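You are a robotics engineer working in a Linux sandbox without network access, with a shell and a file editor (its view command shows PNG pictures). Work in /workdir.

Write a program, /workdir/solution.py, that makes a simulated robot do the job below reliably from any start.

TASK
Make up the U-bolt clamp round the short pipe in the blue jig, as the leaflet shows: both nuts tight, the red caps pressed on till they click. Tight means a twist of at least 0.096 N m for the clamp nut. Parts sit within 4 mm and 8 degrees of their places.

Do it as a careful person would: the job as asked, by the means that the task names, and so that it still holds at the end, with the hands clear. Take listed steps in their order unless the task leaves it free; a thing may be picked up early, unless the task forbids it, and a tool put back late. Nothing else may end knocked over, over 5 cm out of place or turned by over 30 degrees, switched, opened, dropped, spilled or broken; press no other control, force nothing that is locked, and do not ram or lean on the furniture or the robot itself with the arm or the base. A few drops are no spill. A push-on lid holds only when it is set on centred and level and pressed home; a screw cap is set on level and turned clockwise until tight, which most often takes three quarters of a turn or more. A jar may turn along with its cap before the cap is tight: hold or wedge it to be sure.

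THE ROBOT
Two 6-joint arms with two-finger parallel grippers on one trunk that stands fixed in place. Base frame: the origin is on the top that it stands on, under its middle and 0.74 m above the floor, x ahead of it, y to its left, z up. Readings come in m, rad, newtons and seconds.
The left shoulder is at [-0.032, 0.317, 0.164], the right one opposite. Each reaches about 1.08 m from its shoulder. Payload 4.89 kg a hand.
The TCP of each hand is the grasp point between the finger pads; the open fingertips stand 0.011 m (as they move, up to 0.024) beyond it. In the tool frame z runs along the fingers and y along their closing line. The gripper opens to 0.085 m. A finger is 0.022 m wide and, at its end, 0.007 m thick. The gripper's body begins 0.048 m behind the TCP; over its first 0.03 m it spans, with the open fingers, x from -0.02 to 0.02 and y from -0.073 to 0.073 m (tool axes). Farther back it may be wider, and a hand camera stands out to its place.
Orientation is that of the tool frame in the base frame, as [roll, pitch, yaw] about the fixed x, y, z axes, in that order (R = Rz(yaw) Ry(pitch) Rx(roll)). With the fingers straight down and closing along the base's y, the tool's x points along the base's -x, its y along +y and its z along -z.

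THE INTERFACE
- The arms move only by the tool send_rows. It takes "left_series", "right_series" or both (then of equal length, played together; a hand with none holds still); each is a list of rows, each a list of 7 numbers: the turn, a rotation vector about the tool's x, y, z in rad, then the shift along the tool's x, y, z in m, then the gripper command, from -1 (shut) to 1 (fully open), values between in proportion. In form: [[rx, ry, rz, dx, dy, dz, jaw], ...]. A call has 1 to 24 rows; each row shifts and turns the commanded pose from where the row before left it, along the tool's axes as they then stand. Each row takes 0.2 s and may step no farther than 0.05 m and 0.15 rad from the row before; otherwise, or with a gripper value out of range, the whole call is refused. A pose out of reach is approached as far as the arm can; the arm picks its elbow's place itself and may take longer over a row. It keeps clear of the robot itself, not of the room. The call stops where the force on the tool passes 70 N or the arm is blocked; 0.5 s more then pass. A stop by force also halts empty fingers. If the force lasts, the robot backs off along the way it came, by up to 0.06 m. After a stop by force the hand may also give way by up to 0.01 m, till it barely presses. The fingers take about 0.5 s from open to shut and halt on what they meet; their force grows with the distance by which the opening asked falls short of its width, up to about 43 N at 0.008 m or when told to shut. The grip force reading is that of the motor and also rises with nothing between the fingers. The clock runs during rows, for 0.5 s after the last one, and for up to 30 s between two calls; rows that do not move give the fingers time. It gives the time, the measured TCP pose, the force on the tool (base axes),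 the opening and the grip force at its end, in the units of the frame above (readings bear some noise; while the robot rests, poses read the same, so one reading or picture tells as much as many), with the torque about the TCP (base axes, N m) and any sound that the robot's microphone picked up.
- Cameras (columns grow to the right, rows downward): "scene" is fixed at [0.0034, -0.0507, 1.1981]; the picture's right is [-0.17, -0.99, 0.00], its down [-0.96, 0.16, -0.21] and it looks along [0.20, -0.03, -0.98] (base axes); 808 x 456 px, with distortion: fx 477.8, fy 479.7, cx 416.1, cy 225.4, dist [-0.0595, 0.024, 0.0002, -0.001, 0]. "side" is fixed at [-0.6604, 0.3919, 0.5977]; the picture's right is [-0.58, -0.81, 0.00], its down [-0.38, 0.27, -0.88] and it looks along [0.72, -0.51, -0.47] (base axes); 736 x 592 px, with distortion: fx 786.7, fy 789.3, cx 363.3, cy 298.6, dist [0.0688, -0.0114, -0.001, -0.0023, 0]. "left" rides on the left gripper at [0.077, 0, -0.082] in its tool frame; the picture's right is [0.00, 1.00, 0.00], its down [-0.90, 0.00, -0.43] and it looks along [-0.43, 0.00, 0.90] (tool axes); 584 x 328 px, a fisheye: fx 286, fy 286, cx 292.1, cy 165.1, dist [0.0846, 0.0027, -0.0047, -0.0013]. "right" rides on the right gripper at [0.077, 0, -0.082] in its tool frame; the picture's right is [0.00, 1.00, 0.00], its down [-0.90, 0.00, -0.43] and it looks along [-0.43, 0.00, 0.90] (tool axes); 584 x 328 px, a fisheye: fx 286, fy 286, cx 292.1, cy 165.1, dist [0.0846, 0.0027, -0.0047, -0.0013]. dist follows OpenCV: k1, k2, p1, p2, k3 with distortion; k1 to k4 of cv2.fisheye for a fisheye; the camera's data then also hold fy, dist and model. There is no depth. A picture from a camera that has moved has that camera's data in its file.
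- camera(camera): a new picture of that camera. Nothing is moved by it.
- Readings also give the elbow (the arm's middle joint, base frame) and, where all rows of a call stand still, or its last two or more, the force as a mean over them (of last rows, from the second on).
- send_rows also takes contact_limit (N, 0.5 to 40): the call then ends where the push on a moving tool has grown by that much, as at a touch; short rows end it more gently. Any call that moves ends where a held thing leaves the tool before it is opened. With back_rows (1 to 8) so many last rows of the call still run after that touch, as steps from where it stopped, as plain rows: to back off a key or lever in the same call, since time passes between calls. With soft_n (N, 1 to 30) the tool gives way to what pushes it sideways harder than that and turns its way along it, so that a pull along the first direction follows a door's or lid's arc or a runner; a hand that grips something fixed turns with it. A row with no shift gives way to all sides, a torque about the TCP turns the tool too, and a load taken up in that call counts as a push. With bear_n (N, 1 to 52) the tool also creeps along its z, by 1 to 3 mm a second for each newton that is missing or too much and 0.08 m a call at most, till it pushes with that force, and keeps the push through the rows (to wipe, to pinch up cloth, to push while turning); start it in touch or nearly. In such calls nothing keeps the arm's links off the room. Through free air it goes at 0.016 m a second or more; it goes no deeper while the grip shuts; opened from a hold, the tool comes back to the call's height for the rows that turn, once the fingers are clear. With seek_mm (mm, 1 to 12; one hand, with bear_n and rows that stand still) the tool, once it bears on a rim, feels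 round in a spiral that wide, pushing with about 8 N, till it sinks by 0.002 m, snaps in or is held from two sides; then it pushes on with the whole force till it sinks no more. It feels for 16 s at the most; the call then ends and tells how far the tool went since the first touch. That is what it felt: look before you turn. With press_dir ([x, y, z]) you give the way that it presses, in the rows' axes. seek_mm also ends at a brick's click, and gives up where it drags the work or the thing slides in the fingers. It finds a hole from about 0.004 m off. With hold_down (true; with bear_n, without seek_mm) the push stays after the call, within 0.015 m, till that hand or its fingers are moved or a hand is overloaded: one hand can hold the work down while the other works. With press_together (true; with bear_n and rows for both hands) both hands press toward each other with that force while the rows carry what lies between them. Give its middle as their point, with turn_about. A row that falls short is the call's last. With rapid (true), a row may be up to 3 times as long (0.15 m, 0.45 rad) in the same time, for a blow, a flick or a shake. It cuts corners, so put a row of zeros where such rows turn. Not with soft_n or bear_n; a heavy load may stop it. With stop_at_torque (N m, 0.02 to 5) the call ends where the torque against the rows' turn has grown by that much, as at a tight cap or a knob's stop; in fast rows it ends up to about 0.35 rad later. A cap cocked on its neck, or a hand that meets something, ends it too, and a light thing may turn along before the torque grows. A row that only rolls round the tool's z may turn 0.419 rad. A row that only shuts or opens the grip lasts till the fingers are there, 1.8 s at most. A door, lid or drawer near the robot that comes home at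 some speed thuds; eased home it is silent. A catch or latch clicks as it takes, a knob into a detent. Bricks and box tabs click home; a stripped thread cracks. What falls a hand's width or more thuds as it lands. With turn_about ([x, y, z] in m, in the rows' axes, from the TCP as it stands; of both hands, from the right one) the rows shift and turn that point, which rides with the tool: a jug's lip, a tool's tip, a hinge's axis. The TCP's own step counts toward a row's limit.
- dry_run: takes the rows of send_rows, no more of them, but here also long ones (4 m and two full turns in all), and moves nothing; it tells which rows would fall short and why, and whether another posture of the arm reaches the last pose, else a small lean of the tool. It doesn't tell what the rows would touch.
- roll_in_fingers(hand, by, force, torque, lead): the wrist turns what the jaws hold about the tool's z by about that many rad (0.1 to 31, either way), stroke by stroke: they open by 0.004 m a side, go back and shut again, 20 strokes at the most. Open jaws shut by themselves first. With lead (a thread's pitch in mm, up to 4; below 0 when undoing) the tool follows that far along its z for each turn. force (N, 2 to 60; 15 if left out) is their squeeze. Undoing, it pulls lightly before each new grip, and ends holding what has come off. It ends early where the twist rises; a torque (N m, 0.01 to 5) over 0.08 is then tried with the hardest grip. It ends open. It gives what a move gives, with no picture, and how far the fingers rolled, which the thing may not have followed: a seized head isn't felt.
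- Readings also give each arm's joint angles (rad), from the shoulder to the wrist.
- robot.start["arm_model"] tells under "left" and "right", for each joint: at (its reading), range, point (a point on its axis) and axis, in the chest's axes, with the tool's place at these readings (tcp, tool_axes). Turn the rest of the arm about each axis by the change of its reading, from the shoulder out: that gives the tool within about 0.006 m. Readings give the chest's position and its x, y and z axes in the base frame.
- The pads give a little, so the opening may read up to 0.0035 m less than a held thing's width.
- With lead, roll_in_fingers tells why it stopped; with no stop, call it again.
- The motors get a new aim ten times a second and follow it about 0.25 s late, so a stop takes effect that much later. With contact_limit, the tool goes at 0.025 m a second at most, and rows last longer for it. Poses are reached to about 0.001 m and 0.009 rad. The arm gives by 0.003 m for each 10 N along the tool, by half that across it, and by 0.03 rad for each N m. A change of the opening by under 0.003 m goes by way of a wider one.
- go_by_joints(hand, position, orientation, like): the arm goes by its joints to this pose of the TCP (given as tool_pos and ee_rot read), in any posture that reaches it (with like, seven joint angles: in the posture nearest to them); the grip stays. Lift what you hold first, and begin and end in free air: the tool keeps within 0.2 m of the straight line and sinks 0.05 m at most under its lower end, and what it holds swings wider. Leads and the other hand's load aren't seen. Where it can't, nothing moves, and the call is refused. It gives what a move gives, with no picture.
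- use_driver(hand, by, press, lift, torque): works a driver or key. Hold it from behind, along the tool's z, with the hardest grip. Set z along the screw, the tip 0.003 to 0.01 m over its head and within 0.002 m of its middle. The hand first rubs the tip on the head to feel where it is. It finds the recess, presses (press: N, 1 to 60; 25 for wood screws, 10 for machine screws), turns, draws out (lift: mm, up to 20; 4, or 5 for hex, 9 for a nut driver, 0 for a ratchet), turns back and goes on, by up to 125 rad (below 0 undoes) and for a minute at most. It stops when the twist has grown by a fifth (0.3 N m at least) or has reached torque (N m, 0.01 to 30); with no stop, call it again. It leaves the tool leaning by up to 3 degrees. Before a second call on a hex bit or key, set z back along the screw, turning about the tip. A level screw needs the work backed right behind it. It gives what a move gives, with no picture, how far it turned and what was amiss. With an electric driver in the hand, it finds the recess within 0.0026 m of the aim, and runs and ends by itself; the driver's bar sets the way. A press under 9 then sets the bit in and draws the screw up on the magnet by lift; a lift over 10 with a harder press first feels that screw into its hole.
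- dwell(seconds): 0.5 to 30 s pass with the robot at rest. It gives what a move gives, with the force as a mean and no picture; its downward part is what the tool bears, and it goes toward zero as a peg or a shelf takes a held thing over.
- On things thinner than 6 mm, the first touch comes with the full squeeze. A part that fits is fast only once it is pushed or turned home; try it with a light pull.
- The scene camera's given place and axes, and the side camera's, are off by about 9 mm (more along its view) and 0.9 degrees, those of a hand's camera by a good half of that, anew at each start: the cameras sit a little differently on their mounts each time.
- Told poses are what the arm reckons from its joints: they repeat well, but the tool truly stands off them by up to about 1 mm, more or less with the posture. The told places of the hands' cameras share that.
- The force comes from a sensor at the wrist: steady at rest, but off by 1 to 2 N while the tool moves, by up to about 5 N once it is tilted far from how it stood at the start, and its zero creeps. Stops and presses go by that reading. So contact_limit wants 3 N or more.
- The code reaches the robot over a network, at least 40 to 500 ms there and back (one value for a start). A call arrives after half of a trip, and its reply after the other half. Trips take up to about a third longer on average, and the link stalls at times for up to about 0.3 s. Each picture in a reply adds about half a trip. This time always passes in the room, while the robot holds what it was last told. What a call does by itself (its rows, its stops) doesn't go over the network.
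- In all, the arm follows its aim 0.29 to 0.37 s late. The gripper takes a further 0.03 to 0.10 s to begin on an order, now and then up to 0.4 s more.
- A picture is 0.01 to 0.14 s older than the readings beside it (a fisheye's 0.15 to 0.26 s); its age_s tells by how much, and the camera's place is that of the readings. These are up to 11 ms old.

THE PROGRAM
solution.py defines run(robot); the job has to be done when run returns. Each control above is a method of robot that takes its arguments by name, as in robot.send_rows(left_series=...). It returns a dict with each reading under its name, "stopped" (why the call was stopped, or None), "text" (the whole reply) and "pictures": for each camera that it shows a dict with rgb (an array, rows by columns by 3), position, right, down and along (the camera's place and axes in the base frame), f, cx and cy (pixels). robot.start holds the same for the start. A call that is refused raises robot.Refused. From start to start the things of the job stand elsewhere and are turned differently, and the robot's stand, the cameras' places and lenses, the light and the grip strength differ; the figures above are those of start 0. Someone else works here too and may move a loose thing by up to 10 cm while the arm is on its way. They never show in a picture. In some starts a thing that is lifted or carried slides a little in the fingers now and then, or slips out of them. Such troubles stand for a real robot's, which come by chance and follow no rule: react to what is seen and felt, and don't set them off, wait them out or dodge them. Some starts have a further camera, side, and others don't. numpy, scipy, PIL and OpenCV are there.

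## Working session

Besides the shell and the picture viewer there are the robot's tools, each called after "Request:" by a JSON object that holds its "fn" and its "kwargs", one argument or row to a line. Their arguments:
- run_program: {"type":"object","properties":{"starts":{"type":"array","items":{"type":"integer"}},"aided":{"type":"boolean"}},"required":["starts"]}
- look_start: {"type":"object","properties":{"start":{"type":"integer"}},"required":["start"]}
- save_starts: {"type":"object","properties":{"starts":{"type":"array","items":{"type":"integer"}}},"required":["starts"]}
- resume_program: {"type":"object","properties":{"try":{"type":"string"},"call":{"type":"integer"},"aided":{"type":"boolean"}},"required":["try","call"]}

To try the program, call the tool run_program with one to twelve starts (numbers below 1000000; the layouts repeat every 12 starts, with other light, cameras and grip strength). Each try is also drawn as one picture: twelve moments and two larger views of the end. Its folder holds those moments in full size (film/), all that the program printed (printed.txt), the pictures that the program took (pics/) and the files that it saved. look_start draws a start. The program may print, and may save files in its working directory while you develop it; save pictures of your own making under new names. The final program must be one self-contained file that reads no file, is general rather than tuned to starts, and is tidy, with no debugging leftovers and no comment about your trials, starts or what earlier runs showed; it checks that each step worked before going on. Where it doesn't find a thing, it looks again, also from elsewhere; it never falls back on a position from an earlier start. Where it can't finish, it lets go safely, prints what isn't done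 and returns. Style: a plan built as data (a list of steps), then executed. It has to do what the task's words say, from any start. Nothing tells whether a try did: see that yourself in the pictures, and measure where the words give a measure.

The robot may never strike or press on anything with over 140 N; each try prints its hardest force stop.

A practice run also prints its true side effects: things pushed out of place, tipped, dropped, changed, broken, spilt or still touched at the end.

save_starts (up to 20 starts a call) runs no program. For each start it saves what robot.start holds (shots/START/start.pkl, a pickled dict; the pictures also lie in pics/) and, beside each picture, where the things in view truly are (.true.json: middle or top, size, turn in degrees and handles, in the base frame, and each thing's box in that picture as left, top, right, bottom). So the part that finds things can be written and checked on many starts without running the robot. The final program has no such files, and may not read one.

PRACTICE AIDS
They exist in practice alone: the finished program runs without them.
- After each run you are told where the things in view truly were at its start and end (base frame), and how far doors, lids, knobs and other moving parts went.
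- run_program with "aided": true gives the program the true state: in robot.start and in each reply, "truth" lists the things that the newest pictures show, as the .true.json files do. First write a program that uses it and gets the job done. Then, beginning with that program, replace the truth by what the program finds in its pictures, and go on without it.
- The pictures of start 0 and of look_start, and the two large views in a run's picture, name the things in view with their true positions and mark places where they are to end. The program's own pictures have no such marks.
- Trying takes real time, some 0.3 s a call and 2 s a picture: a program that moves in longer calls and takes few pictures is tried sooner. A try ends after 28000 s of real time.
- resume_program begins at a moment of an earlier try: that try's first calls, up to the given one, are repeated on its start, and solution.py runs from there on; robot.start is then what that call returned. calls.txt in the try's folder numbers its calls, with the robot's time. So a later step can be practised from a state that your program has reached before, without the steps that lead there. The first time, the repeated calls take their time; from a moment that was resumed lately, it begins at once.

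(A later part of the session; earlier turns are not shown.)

```bash
cd /workdir && cat src/f_bench.py src/g_handling.py
```

```text
# ---------------------------------------------------------------- the bench

OVERVIEW_HEIGHT, SEARCH_HEIGHT = 0.37, 0.2
JIG_HEIGHT, STUD_HEIGHT = 0.058, 0.096
NARROW = 0.004


class Bench:
    """The two arms, and what is known of the things in front of them."""

    def __init__(self, robot):
        self.robot, self.readings = robot, dict(robot.start)
        self.arms = [Arm(self, hand) for hand in HANDS]
        self.things, self.mounted, self.last_seen, self.tumbled = [], {}, {}, set()
        self.views, self.failed, self.clicked, self.working_on = [], [], set(), None

    @property
    def working_arm(self):
        return min(self.arms, key=lambda arm: arm.parked)

    def known(self, kind):
        return [thing for thing in self.things if thing.kind is kind]

    @property
    def everything(self):
        return self.things + list(self.mounted.values())

    def missing(self, kind):
        loads = [arm.load for arm in self.arms if arm.load]
        return sum(thing.kind is kind for thing in self.everything + loads) < kind.count

    def solids(self, *without):
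        return [solid for thing in self.everything if thing not in without for solid in thing.solids]

    def lose(self, thing, place):
        self.last_seen[thing.kind] = place
        self.tumbled.add(thing.kind)

    @property
    def middle(self):
        return next((jig.pose[:3, 3] for jig in self.known(JIG)), 0.15 * X - 0.1 * Y)

    @property
    def top(self):
        """The height of the work in the jig."""
        return STUD_HEIGHT if self.mounted else JIG_HEIGHT

    def grid(self, step):
        """Points all over the work area, which lies round the jig."""
        ticks = np.arange(-0.24 + step / 2, 0.33, step), np.arange(-0.45 + step / 2, 0.52, step)
        return self.middle + corners(*ticks, [0])

    def space(self, arm, opening, travelling=False, without=(), other=None):
        """The arm's obstacles. On a journey it also keeps above whatever may have been moved."""
        x, y, _ = self.middle
        room = [beyond(Y, y + 0.615), beyond(X, x + 0.45),
                hull(corners((x - 0.02, 1), (-1.5, y - 0.53), (0, 0.27))),
                hull(corners((-0.1, 1), (-1.5, y - 0.53), (0, 0.06)))]
        room += next((leaflet.solids for leaflet in self.known(LEAFLET)),
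                     [hull(corners((0.25, 1), (-0.6, 0.6), (0, 0.28)))])
        other = PARKED[arm.other.hand] if other is None else other
        capsules = np.vstack([MAST, arm_capsules(arm.other.hand, other)])
        balls = hand_balls(opening)
        if not travelling:
            things = self.solids(*without) + [beyond(-Z, 0.004)]
            return Space(arm.hand, balls, capsules, room, things, 0.5 * MM, 0.007)
        things = [beyond(-Z, -0.1 if self.missing(UBOLT) else -0.05),
                  hull(self.middle + corners((-0.042, 0.042), (-0.046, 0.046), (0, self.top + 0.004)))]
        things += [solid for kind in (UBOLT, PIPE) for t in self.known(kind) for solid in t.solids]
        if arm.load:
            points = carry(arm.grip, arm.load.kind.shape.vertices)
            balls = np.vstack([balls, np.insert(points[::len(points) // 50 + 1], 3, 0, axis=1)])
        return Space(arm.hand, balls, capsules, room, things, 0.012, 0.03)

    def match(self, view, thing, screens):
        """Fit a thing that rests near its pose."""
        if thing.fallen:
            return fit_fallen(self.views, thing, screens)
        return fit_resting(view, thing, screens, thing.kind is UBOLT and UBOLT in self.tumbled)

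    def review(self, view, kinds=LOOSE):
        """Bring what is known up to date with a picture."""
        self.views = self.views[-9:] + [view]
        for thing in [thing for thing in self.things if thing.kind in kinds]:
            if thing in self.things and view.displays(thing, self.hiding(thing), 0.65):
                find = self.match(view, thing, self.solids(thing))
                if find.support > 0.55 * thing.kind.support:
                    thing.pose, thing.support = find.pose, find.support
                else:
                    self.forget(thing)
        edge_map = functools.cache(lambda count: view.edge_map(self.solids() if count else ()))
        for kind in filter(self.missing, kinds):
            guesses = self.guesses(view, kind, edge_map(len(self.things) * (kind not in self.tumbled)))
            finds = [self.match(view, guess, self.solids()) for guess in guesses]
            for find in sorted(finds, key=lambda find: -find.support):
                if (find.support > kind.support and self.missing(kind)
                        and self.plausible(view, find) and self.laden(view, find)):
                    self.things = [thing for thing in self.things if not clash(thing, find)] + [find]

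    def forget(self, thing):
        """Drop a thing that is not where it was; its stand may have been moved with it."""
        self.things = [other for other in self.things
                       if other.kind is JIG or not (other is thing or other.bears(thing))]
        self.last_seen[thing.kind] = thing.centre

    def hiding(self, thing):
        """The solids that may hide a thing, apart from those of its own stand."""
        stands = [other for other in self.things if other.bears(thing)]
        return self.solids(thing, *stands)

    def plausible(self, view, find):
        """A find has its colour, is in plain sight, and stands in nothing surer than itself."""
        if find.fallen:
            return True
        surer = [thing for thing in self.everything
                 if thing.kind not in LOOSE or thing.support >= min(find.support, 0.7)]
        return (view.coloured(find.kind, find.pose, self.solids())
                and view.displays(find, self.hiding(find), 0.78)
                and solid_distances(FEET, find.solids).min() > 0.035
                and not any(clash(thing, find) for thing in surer))

    def laden(self, view, stand):
        """Whether a stand shows one of the parts that must still be on it, if there are any."""
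        parts = [part for part in stand.loads if stand.kind is not JIG
                 and self.missing(part.kind) and part.kind not in self.tumbled]
        finds = [self.match(view, part, self.solids() + stand.solids) for part in parts]
        return not parts or any(find.support > find.kind.support for find in finds)

    def guesses(self, view, kind, edge_map):
        """Likely places of such a thing: on the stand made for it, or anywhere on the bench."""
        stands = [thing for thing in self.things if thing.kind is not JIG or kind in self.tumbled]
        sources = [[part.pose for stand in stands for part in stand.loads if part.kind is kind]]
        if kind in self.tumbled or kind not in (UBOLT, WASHER):
            tumbles = ((),) * (kind is not UBOLT) + kind.tumbles * (kind in self.tumbled)
            sources += [view.proposals(edge_map, kind.shape, kind.lies(*tumble), self.grid(0.07))
                        for tumble in tumbles]
        for poses in sources:
            finds = [Thing(kind, pose) for pose in poses]
            if finds and finds[0].fallen:
                finds.sort(key=lambda find: -view.gleam(kind.shape, find.pose[None])[0])
            yield from itertools.islice((find for find in finds if self.plausible(view, find)), 3)

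    def lookouts(self, height):
        """Poses from which either hand can look at the bench."""
        tools = np.array([over(place, height, yaw, 0.25)
                          for place in self.grid(0.1) for yaw in turns(4)])
        for arm in self.arms:
            joints = backward(arm.hand, tools)
            for row in np.flatnonzero(self.space(arm, NARROW, True).clearance(joints) > 0):
                yield Sight(arm, tools[row], arm.screens(tools[row], NARROW, joints[row]))

    def search(self, kinds, enough, near=None, looks=14, height=SEARCH_HEIGHT):
        """Look where most is left unseen, again and again, till enough has been found."""
        if enough():
            return True
        spots = self.grid(0.035)
        odds = 0.2 + np.exp(-(length(spots - self.middle) / 0.35) ** 2)
        if near is not None:
            odds += 40 * np.exp(-(length((spots - near)[:, :2]) / 0.11) ** 2)
        sights, solids = list(self.lookouts(height)), self.solids()
        cover = np.array([sight.covers(spots, solids) for sight in sights])
        for _ in range(min(looks, len(sights))):
            effort = np.array([sight.arm.effort(sight.tool)[0] for sight in sights])
            best = (cover @ odds / (6 + effort)).argmax()
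            arm = sights[best].arm
            arm.opening = NARROW
            arm.travel(sights[best].tool)
            self.review(arm.look(), kinds)
            if enough():
                return True
            odds[cover[best]] *= 0.15
            cover[best] = False
        return False

    def jig_lookouts(self, arm):
        """Poses that show the jig from all round, and in different parts of the picture."""
        space, tools = replace(self.space(arm, FULLY_OPEN, True), berth=0.015), []
        for yaw, side in zip(turns(4), (1, 1, -1, -1)):
            options = [over(self.middle, 0.14, yaw) @ frame((-0.025, side * aside, 0))
                       for aside in (0.06, -0.06, 0)]
            tools += [tool for tool in options if space.clearance_at(tool)[0] > 0][:1 + (yaw == PI)]
        return tools

    def calibrate(self, arm):
        """Learn how the camera sits on the hand, and the jig's pose; returns the views taken."""
        jig, tools, arm.opening = self.known(JIG)[0], self.jig_lookouts(arm), FULLY_OPEN
        if len(tools) < 3:
            raise Setback(f'the {arm.hand} hand cannot get over the jig')
        views = []
        for tool in sorted(tools, key=lambda tool: backward(arm.hand, tool)[0, 5]):
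            arm.travel(tool)
            views.append(arm.look())
        arm.jig = jig.pose = adjust_mount(arm, views, JIG.shape, jig.pose)
        return views


# ---------------------------------------------------------------- handling

HEADROOM, HOVER_HEIGHT, STAND_OFF, SQUEEZE = 0.026, 0.15, 0.045, 0.011
UBOLT_SEAT = frame(0.007 * Z)


@dataclass
class Grasp:
    """A way to take a thing; local is the tool's pose in the frame of the thing, spun about z."""
    thing: Thing
    hold: Hold
    spin: float
    local: np.ndarray
    final: bool
    arm: Arm = None
    roomy: bool = True

    @property
    def tool(self):
        return self.thing.pose @ turned(Z, self.spin) @ self.local

    @property
    def width(self):
        return self.hold.span * MM

    @property
    def opening(self):
        return self.width + (0.017 if self.roomy else 0.008)

    @property
    def hover(self):
        return at_height(self.tool, max(HOVER_HEIGHT, self.tool[2, 3] + STAND_OFF + 0.03))

    def possible(self):
        arm, near = self.arm, moved(self.tool, STAND_OFF * Z)
        if not arm.can_descend(self.tool, self.opening, [self.thing], self.roomy):
            return False
        sight = Sight(arm, near, arm.screens(near, self.opening, backward(arm.hand, near)[0]))
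        return sight.displays(self.thing, arm.bench.hiding(self.thing), 0.7)


def grasps(thing):
    """Ways to take a thing, each with its cost: tilted, off centre or shallow ones cost more."""
    kind, rest = thing.kind, thing.rest
    for hold, spin, tilt, aside in itertools.product(
            kind.holds, turns(kind.folds), np.arange(-4, 5) * PI / 16, np.arange(-2, 3) * 0.004):
        local, makeshift = hold.tool(tilt, aside), hold is not kind.holds[0]
        final = not makeshift and (kind is UBOLT or not (tilt or aside))
        tools = np.array([thing.pose @ turned(Z, spin)] + [rest] * (not final)) @ local
        if tools[0, 2, 2] < -0.65 and tools[-1, 2, 2] < -0.5 and abs(tools[0, 2, 1]) < 0.6:
            half = hold.span * MM / 2
            tips = carry(tools, corners((-0.011, 0.011), (-half, half), [fingertip(2 * half)]))
            short = max(0, *(tips[..., 2].min(1) - 0.5 * MM) / tools[:, 2, 2])
            if short < (hold.depth + 0.5) * MM:
                cost = (70 * (not final) + 40 * makeshift + 20 * tilt ** 2 + 40 * tools[0, 2, 2]
                        + 800 * abs(aside) + 4000 * short)
                yield cost, Grasp(thing, hold, spin, local @ frame(-short * Z), final)


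def choose_grasp(bench, step):
    """The cheapest possible grasp of a part for this step, unlike any that has failed."""
    options = []
    for thing in bench.known(step.kind):
        for (cost, grasp), arm in itertools.product(grasps(thing), bench.arms):
            tool = grasp.tool
            cost += arm.effort(tool)[0] + 25 * max(length(tool[:3, 3] - arm_root(arm.hand)) - 0.5, 0)
            for shift, turn in (difference(tool, failed) for failed in bench.failed):
                cost += 60 * np.exp(-length(shift) / 0.012 - length(turn * (5, 5, 0.5)))
            if np.isfinite(cost):
                options += [(cost + 12 * (not roomy), replace(grasp, arm=arm, roomy=roomy))
                            for roomy in (True, False)]
    for _, grasp in sorted(options, key=lambda option: option[0]):
        if (grasp.possible() and (not grasp.final or seats(grasp.arm, step, grasp.local))
                and grasp.arm.may_descend(grasp.hover, grasp.tool, grasp.opening)):
            return grasp
    for thing in bench.known(step.kind):
        bench.forget(thing)
    raise Setback(f'neither hand can get at the {step.kind.name}')


def seats(arm, step, hold):
    """The poses of the step's seat that the arm can reach with this hold, the nearest first."""
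    poses = [arm.jig @ step.seat @ turned(Z, yaw) for yaw in turns(2)]
    work = [*arm.bench.known(JIG), *arm.bench.mounted.values()]
    poses = [pose for pose in poses if arm.can_descend(pose @ hold, step.kind.width + 0.012, work)]
    return sorted(poses, key=lambda pose: arm.effort(pose @ hold)[0])


def pick_up(grasp):
    """Come down on a thing, looking twice on the way, grip it and lift it."""
    arm, thing, bench = grasp.arm, grasp.thing, grasp.arm.bench
    arm.opening = grasp.opening
    bench.failed.append(grasp.tool)
    arm.travel(grasp.hover)
    for _ in range(2):
        bench.review(arm.look())
        if thing not in bench.things:
            raise Setback(f'the {thing.kind.name} is not where it was seen')
        if arm.feel(moved(grasp.tool, STAND_OFF * Z), 5):
            raise Setback(f'something is in the way to the {thing.kind.name}')
    arm.settle(moved(grasp.tool, (STAND_OFF - 0.005) * Z))
    bench.views = []
    if arm.feel(grasp.tool) and arm.tool[2, 3] > grasp.tool[2, 3] + 0.002:
        raise Setback(f'the fingers met something over the {thing.kind.name}')
    close_on(grasp)
    if not -0.003 < arm.read('opening') - grasp.width < 0.002:
        bench.forget(thing)
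        raise Setback(f'the fingers did not close squarely on the {thing.kind.name}')
    bench.failed.pop()
    bench.things.remove(thing)
    arm.grasp, arm.load = grasp, Thing(thing.kind, thing.pose @ turned(Z, grasp.spin))
    arm.grip = inverse(at_height(grasp.tool, arm.tool[2, 3])) @ arm.load.pose
    arm.glide(moved(arm.aim, 0.02 * Z), 0.006)
    arm.rise(carrying(arm, arm.load.pose)[2, 3])


def close_on(grasp):
    """Grip a thing; to get hold of a flat one, the fingertips must bear on the bench."""
    arm, flat = grasp.arm, grasp.thing.centre[2] < 0.003
    if flat:
        arm.glide(moved(arm.aim, -0.0045 * Z), 0.002)
    arm.jaws(grasp.width - (0.004 if flat else SQUEEZE))


def carrying(arm, pose, headroom=HEADROOM):
    """The tool's pose that holds the load over this pose, so much higher than the work."""
    lift = arm.bench.top + headroom - arm.load.kind.underside(pose)
    return moved(pose, lift * Z) @ inverse(arm.grip)


def lower(arm, pose):
    """Feel the load straight down to the pose; returns how far above it the load has stopped.

    Where it rubs on the way, the hand goes on from where that has pushed it to.
    """
    force, pace = (7, 0.003) if arm.load.kind.large else (3, 0.0015)
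    left = (arm.tool @ arm.grip - pose)[2, 3]
    for _ in range(8):
        arm.feel(moved(arm.aim, -(left + 0.004) * Z), force, pace)
        before, left = left, (arm.tool @ arm.grip - pose)[2, 3]
        if left < 0.003 or before - left < 0.5 * MM or pose[2, 3] + left > arm.bench.top - 0.004:
            break
    return left


def measure_grip(arm, view, felt=False):
    """See how the load sits in the fingers now.

    A picture does not tell how far off the load is. Unless that has just been felt, a small
    shift is taken to be across the fingers, and a large one to be a slide along them.
    """
    kind, held = arm.load.kind, np.array(arm.grasp.hold.point) * MM
    shifts = [0 * X, 1.5 * X, -1.5 * X, -3 * X] + [z * Z for z in range(4, 25 if kind.large else 9, 3)]
    starts = [view.tool @ frame(shift * MM) @ arm.grip for shift in shifts]
    if arm.load.fallen:
        starts += [view.tool @ moved(arm.grip @ frame(held), turn=swing * Y) @ frame(-held)
                   for swing in np.arange(-0.8, 0.81, 0.08)]
    slack = [0.003, 0.0003, 0, 0, 0.04 * kind.large, 0.03 * (kind is UBOLT)]
    pose, backing = best_fit(view, kind.shape, starts, slack, axes=view.tool[:3, :3])
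    if backing > 0.33:
        grip = inverse(view.tool) @ pose
        shift, ray = carry(grip, held) - [carry(arm.grip, held), arm.mount[:3, 3]]
        across, along = (ray * shift[axis] / ray[axis] for axis in (2, 0))
        slid = not felt and (shift - across)[0] > 1.8 * MM
        arm.grip = moved(grip, -(along if slid else across))


def measure_studs(arm, view):
    """How the U-bolt's tips stand off their place, as a motion; it has some play in the jig."""
    upright = arm.jig @ UBOLT_SEAT
    screens = arm.load.kind.shape.solids_at(view.tool @ arm.grip)
    screens += [solid for thing in arm.bench.mounted.values() if thing.kind in (NUT, CAP)
                for solid in thing.solids]
    pose, backing = best_fit(view, STUD_TIPS, around(upright, 0.0012),
                             [0.001, 0.002, 0, 0, 0, 0.02], screens, reaches=(3, 2, 1.5))
    return pose @ inverse(upright) if backing > 0.4 else np.eye(4)


def free_place(arm):
    """A clear place on the bench where the load can be put down, and taken again properly."""
    bench, kind, start = arm.bench, arm.load.kind, arm.load.centre
    rest, spots = arm.load.rest, bench.grid(0.025)
    lying = Thing(kind, Thing(kind, np.eye(4)).rest)
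    if kind is SADDLE:
        rest = moved(rest, (carry(lying.pose - rest, -kind.radius * X)[0], 0, 0))
    room = solid_distances(spots + 0.004 * Z, bench.solids()).min(1)
    needed = length(carry(lying.pose, kind.shape.vertices)[:, :2]).max() + 0.012
    spots = spots[(room > needed) & (spots[:, 0] > 0.1)]
    again = [grasp.tool for _, grasp in sorted(grasps(lying), key=lambda option: option[0])[:2]]
    fits = functools.partial(arm.can_descend, opening=min(kind.width + 0.025, FULLY_OPEN), roomy=True)
    for spot in sorted(spots, key=lambda spot: length(spot - bench.middle) + length(spot - start)):
        places = np.array([frame(spot, yaw * Z) for yaw in turns(12)])
        tools = places @ rest @ inverse(arm.grip)
        for row in arm.effort(tools).argsort():
            if fits(tools[row]) and any(map(fits, places[row] @ again)):
                return places[row] @ rest
    raise Setback(f'there is no free place for the {kind.name}')


def put_down(arm, pose):
    thing = Thing(arm.load.kind, pose)
    arm.travel(carrying(arm, pose))
    if arm.load.upright:
        measure_grip(arm, arm.look())
    arm.feel(moved(pose, 0.012 * Z) @ inverse(arm.grip))
    lower(arm, pose)
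    if thing.kind is SADDLE and not thing.upright:
        arm.bench.lose(thing, thing.centre)
    else:
        arm.bench.things.append(thing)
    arm.bench.failed.clear()
    arm.release(arm.grasp.width + 0.012)
    arm.rise(HOVER_HEIGHT)


def fetch(bench, step):
    """Get the step's part into a hand, upright; an awkward one goes by way of a free place."""
    kind = step.kind
    for _ in range(6):
        arm = next((arm for arm in bench.arms if arm.load), None)
        if arm and arm.grasp.final:
            return arm
        if arm:
            put_down(arm, free_place(arm))
        elif bench.search(LOOSE, lambda: bench.known(kind), bench.last_seen.get(kind)):
            pick_up(choose_grasp(bench, step))
        else:
            bench.tumbled.add(kind)
            raise Setback(f'no {kind.name} is to be seen')
    raise Setback(f'the {kind.name} could not be taken upright')
```

```bash
cd /workdir && cat src/h_task.py; cat dev/harness.py
```

```text
# ---------------------------------------------------------------- the job

ATTEMPTS = 8
PITCH = 1.75 * MM
NUT_HOME, NUT_HEIGHT, CAP_TOP = 0.0745, 0.01, 0.1026
SNUG, TIGHT = 0.07, 0.18
POKES = MM * np.array([0 * X, 0 * X, X, -X, Y, -Y, 2 * X, -2 * X])


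@dataclass(eq=False)
class Step:
    """One step of the job. place is where its part sits (mm) and yaw its turn, in the jig's frame."""
    name: str
    action: object
    kind: Kind = None
    place: tuple = (0, 0, 0)
    yaw: float = 0.0

    @property
    def seat(self):
        return frame(np.array(self.place) * MM, self.yaw * Z)


def find_jig(bench, step):
    for arm in bench.arms:
        if not arm.parked:
            arm.rise(OVERVIEW_HEIGHT)
    fixtures = LEAFLET, JIG
    if not bench.search(fixtures, lambda: not any(map(bench.missing, fixtures)),
                        bench.middle + 0.15 * X, height=OVERVIEW_HEIGHT):
        raise Setback('the jig or the leaflet is not to be seen')
    for arm in sorted(bench.arms, key=lambda arm: arm.parked):
        if arm.jig is None:
            for view in bench.calibrate(arm):
                bench.review(view)


def find_parts(bench, step):
    bench.search(LOOSE, lambda: not any(map(bench.missing, LOOSE)))
    absent = [kind.name for kind in LOOSE if kind.holds and bench.missing(kind)]
    if absent:
        raise Setback('not to be seen: ' + ', '.join(absent))


def mount(bench, step):
    if step not in bench.mounted:
        arm = fetch(bench, step)
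        bench.working_on = step.place
        insert(arm, step)
    inspect(bench, step)


def insert(arm, step):
    """Line the load up by sight and feel it down onto its seat; try a little aside if it balks."""
    bench, kind, felt = arm.bench, step.kind, False
    for poke in POKES:
        seat = nearest_seat(arm, step, inverse(arm.grip))
        arm.travel(carrying(arm, seat) @ frame(0.03 * Y * (kind in (PIPE, SADDLE))))
        view = arm.look()
        measure_grip(arm, view, felt)
        aim = moved(line_up(arm, view, seat), poke)
        arm.glide(carrying(arm, aim))
        arm.settle(carrying(arm, aim, 0.008))
        left = lower(arm, aim)
        if left < 0.0045:
            bench.mounted[step] = Thing(kind, aim)
            arm.release(kind.width + 0.012)
            arm.rise(HOVER_HEIGHT)
            return
        excess = aim[2, 3] + left - bench.top
        felt = excess > 1.5 * MM
        if felt:
            arm.grip = moved(arm.grip, -excess * arm.tool[2, :3])
        arm.rise(carrying(arm, aim)[2, 3])
    arm.grasp.final = kind is UBOLT
    raise Setback(f'the {kind.name} does not go down onto its seat')


def line_up(arm, view, seat):
    """Where to aim the load. The pipe is held by one end and rocks toward the other as it lands."""
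    aim = seat if arm.load.kind is UBOLT else measure_studs(arm, view) @ seat
    if arm.load.kind is PIPE:
        return aim @ frame(((inverse(aim) @ seat)[0, 3] - 1.5 * MM) * X)
    return aim


def nearest_seat(arm, step, hold):
    for seat in seats(arm, step, hold):
        return seat
    raise Setback(f'the {arm.hand} hand cannot reach the place of the {step.kind.name}')


def inspect(bench, step):
    """Look, from several sides if need be, whether the step's part lies on its seat."""
    arm, thing = bench.working_arm, bench.mounted[step]
    arm.opening = FULLY_OPEN
    for tool in sorted(bench.jig_lookouts(arm), key=lambda tool: arm.effort(tool)[0]):
        arm.travel(tool)
        slack = [0.002, 0.002, 0.001, 0, 0, 0 if thing.kind.folds == ROUND else 0.05]
        view, screens = arm.look(), bench.solids(thing)
        pose, backing = best_fit(view, thing.kind.shape, around(thing.pose, 0.0015), slack, screens,
                                 reaches=(3, 2, 1.5))
        if (backing > 0.42 and view.coloured(thing.kind, pose, screens)
                and length(difference(pose, thing.pose)[0]) < 0.004):
            return
    del bench.mounted[step]
    bench.lose(thing, thing.centre)
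    raise Setback(f'the {thing.kind.name} does not lie on its seat')


def stand_over(bench, step, opening):
    """Bring the empty hand over the step's stud; returns the arm and its pose there."""
    arm = bench.working_arm
    tool = at_height(nearest_seat(arm, step, step.kind.holds[0].tool()) @ DOWN, HOVER_HEIGHT)
    arm.opening = opening
    arm.travel(tool)
    return arm, tool


def screw(bench, step, angle, torque):
    """Turn a nut by the angle, or till it resists. Returns whether it stood fast."""
    arm, tool = stand_over(bench, step, NUT.width + 0.012)
    reach = fingertip(NUT.width)
    working = at_height(tool, NUT_HOME + 0.0015 + PITCH * angle / (2 * PI) + reach)
    arm.settle(at_height(tool, STUD_HEIGHT + 0.003 + reach))
    if arm.feel(working) and arm.tool[2, 3] > working[2, 3] + 0.002:
        raise Setback('the fingers do not go down beside the nut')
    rolled, resisted = arm.roll(angle, torque, PITCH)
    if arm.read('opening') < NUT.width + 0.006:
        raise Setback('there is no nut between the fingers')
    if resisted:
        arm.glide(at_height(arm.aim, NUT_HOME + NUT_HEIGHT + 0.004 + reach))
        arm.jaws(NUT.width - 0.0045)
        if arm.read('opening') > NUT.width - 0.0025:
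            raise Setback('the nut binds before it is down')
        arm.jaws(NUT.width + 0.012)
        bench.mounted[step].pose = at_height(bench.mounted[step].pose, NUT_HOME)
    arm.rise(HOVER_HEIGHT)
    return resisted and rolled < 0.5


def run_down(bench, step):
    for angle, nut in itertools.product((16, 15), bench.mounted):
        if nut.kind is NUT:
            screw(bench, nut, angle, SNUG)


def tighten(bench, step):
    """Turn the nuts by turns, so that the saddle stays level, till neither gives any more."""
    for _ in range(6):
        if all([screw(bench, nut, 4, TIGHT) for nut in bench.mounted if nut.kind is NUT]):
            return
    raise Setback('the nuts do not come tight')


def press_cap(bench, step):
    """Press on the cap with the shut fingertips till its click is heard."""
    top, bench.working_on = CAP_TOP + fingertip(MM), step.place
    for force in (9, 16, 25):
        arm, tool = stand_over(bench, step, MM)
        arm.settle(at_height(tool, top + 0.01))
        arm.feel(at_height(tool, top - 0.006), 3, 0.0015)
        arm.press(force)
        if step.place in bench.clicked:
            return
    raise Setback('the cap does not click')


def set_upright(bench, step):
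    """The clamp can roll in the jig: nudge it to and fro between the open fingers, ever less."""
    arm, tool = stand_over(bench, step, FULLY_OPEN)
    astride = at_height(tool, CAP_TOP - 0.008 + fingertip(FULLY_OPEN))
    arm.settle(moved(astride, 0.016 * Z))
    if arm.feel(astride):
        raise Setback('the fingers do not go down beside the caps')
    for sway in (11, -10.2, 9.4, -8.6, 7.8, 0):
        arm.glide(astride @ frame(sway * MM * Y), 0.002)
    arm.rise(HOVER_HEIGHT)
    view = arm.look()
    for seat in (arm.jig @ done.seat for done in bench.mounted if done.kind is CAP):
        cap = bench.match(view, Thing(CAP, seat), ())
        if cap.support < 0.4 or abs((inverse(seat) @ cap.pose)[1, 3]) > 0.0025:
            raise Setback('the clamp does not stand upright')


def stand_back(bench, step):
    for arm in bench.arms:
        arm.park()
    if not all(arm.parked for arm in bench.arms):
        raise Setback('a hand is not clear')


PLAN = [
    Step('find the jig', find_jig),
    Step('find the parts', find_parts),
    Step('stand the U-bolt in the jig', mount, UBOLT, (0, 0, 7)),
    Step('lay the pipe between its legs', mount, PIPE, (0, 0, 20.5)),
    Step('put the saddle over the legs', mount, SADDLE, (0, 0, 55), PI / 2),
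    Step('put on the left washer', mount, WASHER, (0, 28, 71.5)),
    Step('put on the right washer', mount, WASHER, (0, -28, 71.5)),
    Step('put on the left nut', mount, NUT, (0, 28, 85)),
    Step('put on the right nut', mount, NUT, (0, -28, 85)),
    Step('run both nuts down', run_down),
    Step('tighten both nuts', tighten),
    Step('put on the left cap', mount, CAP, (0, 28, 88)),
    Step('put on the right cap', mount, CAP, (0, -28, 88)),
    Step('press the left cap till it clicks', press_cap, CAP, (0, 28, 88)),
    Step('press the right cap till it clicks', press_cap, CAP, (0, -28, 88)),
    Step('set the clamp upright', set_upright, CAP, (0, 0, 88)),
    Step('clear the hands', stand_back),
]


def back_off(bench):
    """Let go of whatever is not properly held, and draw the hands up out of the work."""
    for arm in bench.arms:
        if arm.load:
            arm.rise(carrying(arm, arm.aim @ arm.grip)[2, 3])
        elif arm.aim[2, 3] < HOVER_HEIGHT:
            arm.release(arm.read('opening') + 0.008 * (arm.read('grasp_force') > 3))
            arm.rise(HOVER_HEIGHT)


def give_up(bench, step):
    """Put back what is in a hand, and clear the hands."""
    for arm in bench.arms:
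        if arm.load:
            put_down(arm, arm.load.pose)
    stand_back(bench, step)


def carry_out(bench, step):
    for attempt in range(ATTEMPTS):
        try:
            if attempt:
                back_off(bench)
            step.action(bench, step)
            return True
        except Setback as setback:
            print(f'{step.name}: {setback}')
    return False


def run(robot):
    bench = Bench(robot)
    for done, step in enumerate(PLAN):
        if not carry_out(bench, step):
            carry_out(bench, Step('let go', give_up))
            print('Not done: ' + '; '.join(step.name for step in PLAN[done:-1] or [step]))
            return
    print('The clamp is made up: both nuts are tight and both caps have clicked.')
# development only: logs calls, saves views, compares with the layout's true places
import pickle,time,sys,os,glob
sys.path.insert(0,'/workdir/dev'); import lay
np.set_printoptions(precision=4,suppress=True,linewidth=200)
NAMES={'U-bolt':'u-bolt','pipe':'short pipe','washer':'clamp washer','nut':'clamp nut','cap':'red thread cap','holder':'black holder'}
class Dev: n=0; log=None; truth=None; t0=time.time()
def log(*a):
    if Dev.log is None: Dev.log=open('log.txt','w')
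    print(*a,file=Dev.log,flush=True)
def stack():
    f=sys._getframe(2); names=[]
    while f and f.f_code.co_name!='run': names.append(f.f_code.co_name); f=f.f_back
    return '<'.join([n for n in names if n not in('send','call')][:3])
_call,_look,_pic,_match=Arm.call,Arm.look,Arm.picture,Bench.match
def call(s,control,**kw):
    Dev.n+=1; r=_call(s,control,**kw)
    if control=='dry_run':
        if 'fall short' in r['text']: log(f'#{Dev.n} DRY',stack(),r['text'][-150:])
        return r
    extra={k:v for k,v in r.items() if not k.startswith(('left_','right_','chest','stopped','head')) and 'joints allow' not in k and k not in('t','text','pictures','truth','arm_model')}
    log(f'#{Dev.n}',stack(),s.hand[0],r['t'],f'cpu{time.process_time():.0f}',(s.tool[:3,3]*1000).round(1),'F',s.read('contact_force'),'op',s.read('opening'),s.read('grasp_force'),'TOUCH' if 'as much as was asked' in (r['stopped'] or '') else r['stopped'] or '',extra or '')
    return r
def picture(s):
    Dev.n+=1; r=s.bench.robot.camera(camera=s.hand); Dev.truth=r.get('truth'); Dev.pic=r['pictures'][s.hand]; return Dev.pic
def look(s):
    v=_look(s); v.n=Dev.n; b=s.bench; tag=stack().split('<')[0]
    pickle.dump(dict(Dev.pic,tool=v.tool,hand=s.hand,opening=s.read('opening'),joints=s.joints,truth=Dev.truth,mount=s.mount,grip=s.grip,load=s.load and s.load.kind.name,jig=s.jig,
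        things=[(t.kind.name,t.pose) for t in b.things],mounted=[(t.kind.name,t.pose) for t in b.mounted.values()]),open(f'v{Dev.n:03d}_{tag}.pkl','wb'))
    pickle.dump({a.hand:(a.mount,a.jig) for a in b.arms},open('cal.pkl','wb'))
    log(f'#{Dev.n} look',stack())
    return v
def near(kind,c):
    T=[t for t in Dev.truth or [] if t['name']==NAMES.get(kind.name,kind.name)]
    return min(T,key=lambda t:length(t['centre']-c)) if T else None
def match(s,view,thing,screens):
    f=_match(s,view,thing,screens); t=near(f.kind,f.centre); keep=thing in s.things
    if keep or f.support>.4: log(f"    {'keep' if keep else 'scan'} v{view.n} {f.kind.name} {(f.centre[:2]*1000).round(1)} {f.support:.2f}",(f"err {length((t['centre']-f.centre)[:2])*1000:.1f}" if f.kind is not UBOLT else f"err {((t['centre']-carry(f.pose,.0445*Z))*1000).round()} tilt {np.degrees(np.arccos(f.pose[2,2])):.0f}/{t['tilt']}") if t else '')
    return f
_best=best_fit
def best_fit(view,shape,guesses,*a,**k):
    pose,sup=_best(view,shape,guesses,*a,**k); fr=sys._getframe(1); who=fr.f_code.co_name
    if who in('measure_grip','measure_studs','inspect'):
        A=view.tool[:3,:3].T if who=='measure_grip' else np.eye(3); sh,tu=difference(guesses[0],pose); kind=next((k for k in LOOSE if k.shape is shape),UBOLT)
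        V=kind.shape.vertices; c=carry(pose,(V.min(0)+V.max(0))/2); t=near(kind,c)
        log(f'    FIT {who} v{view.n} {kind.name} {sup:.2f} d',(A@sh*1000).round(1),np.degrees(A@tu).round(1),*(['true-fit',(A@(t['centre']-c)*1000).round(1),'tilt',t['tilt']] if t else []))
        if who=='inspect' and Dev.truth: log('    TRUE',' '.join(f"{t['name'].split()[-1]}{np.round((t['centre']-view.arm.jig[:3,3])*1000).astype(int).tolist()}t{t['tilt']}" for t in Dev.truth if 'centre' in t and length((t['centre']-view.arm.jig[:3,3])[:2])<.06))
    return pose,sup
def setback(s,*a): Exception.__init__(s,*a); log('SETBACK',*a)
Setback.__init__=setback
_carry=carry_out
def carry_out(b,step):
    log('STEP',step.name,f'#{Dev.n}'); return _carry(b,step)
_pick=pick_up
def pick_up(g):
    log('GRASP',g.thing.kind.name,g.arm.hand,g.thing.kind.holds.index(g.hold) if g.hold is g.thing.kind.holds[0] else g.hold.point,'plain' if g.final else 'relay','roomy' if g.roomy else 'tight',(g.tool[:3,3]*1000).round(0),g.tool[:3,2].round(2)); return _pick(g)
Arm.call,Arm.look,Arm.picture,Bench.match=call,look,picture,match
_settle=Arm.settle
def settle(s,goal):
    log('    AIM',(goal[:3,3]*1000).round(1)); return _settle(s,goal)
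Arm.settle=settle
_mg=measure_grip
def measure_grip(arm,view,*a):
    _mg(arm,view,*a); k=arm.load.kind; V=k.shape.vertices; m=(V.min(0)+V.max(0))/2; c=carry(view.tool@arm.grip,m); t=near(k,c); A=view.tool[:3,:3].T
    log(f'    GRIP {k.name} est',((carry(arm.grip,m)-carry(inverse(arm.grasp.local),m))*1000).round(1),*(['true-est',(A@(t['centre']-c)*1000).round(1),'tilt',t['tilt'],'yaw',round((t['yaw']-np.degrees(np.arctan2(view.tool[1,1],view.tool[0,1]))+45)%90-45)] if t else []),'toolx',view.tool[:2,0].round(1))
_lower=lower
def lower(arm,pose):
    k=arm.load.kind; r=_lower(arm,pose); log(f'    LOWER {k.name} left {r*1000:.1f}'); return r
```

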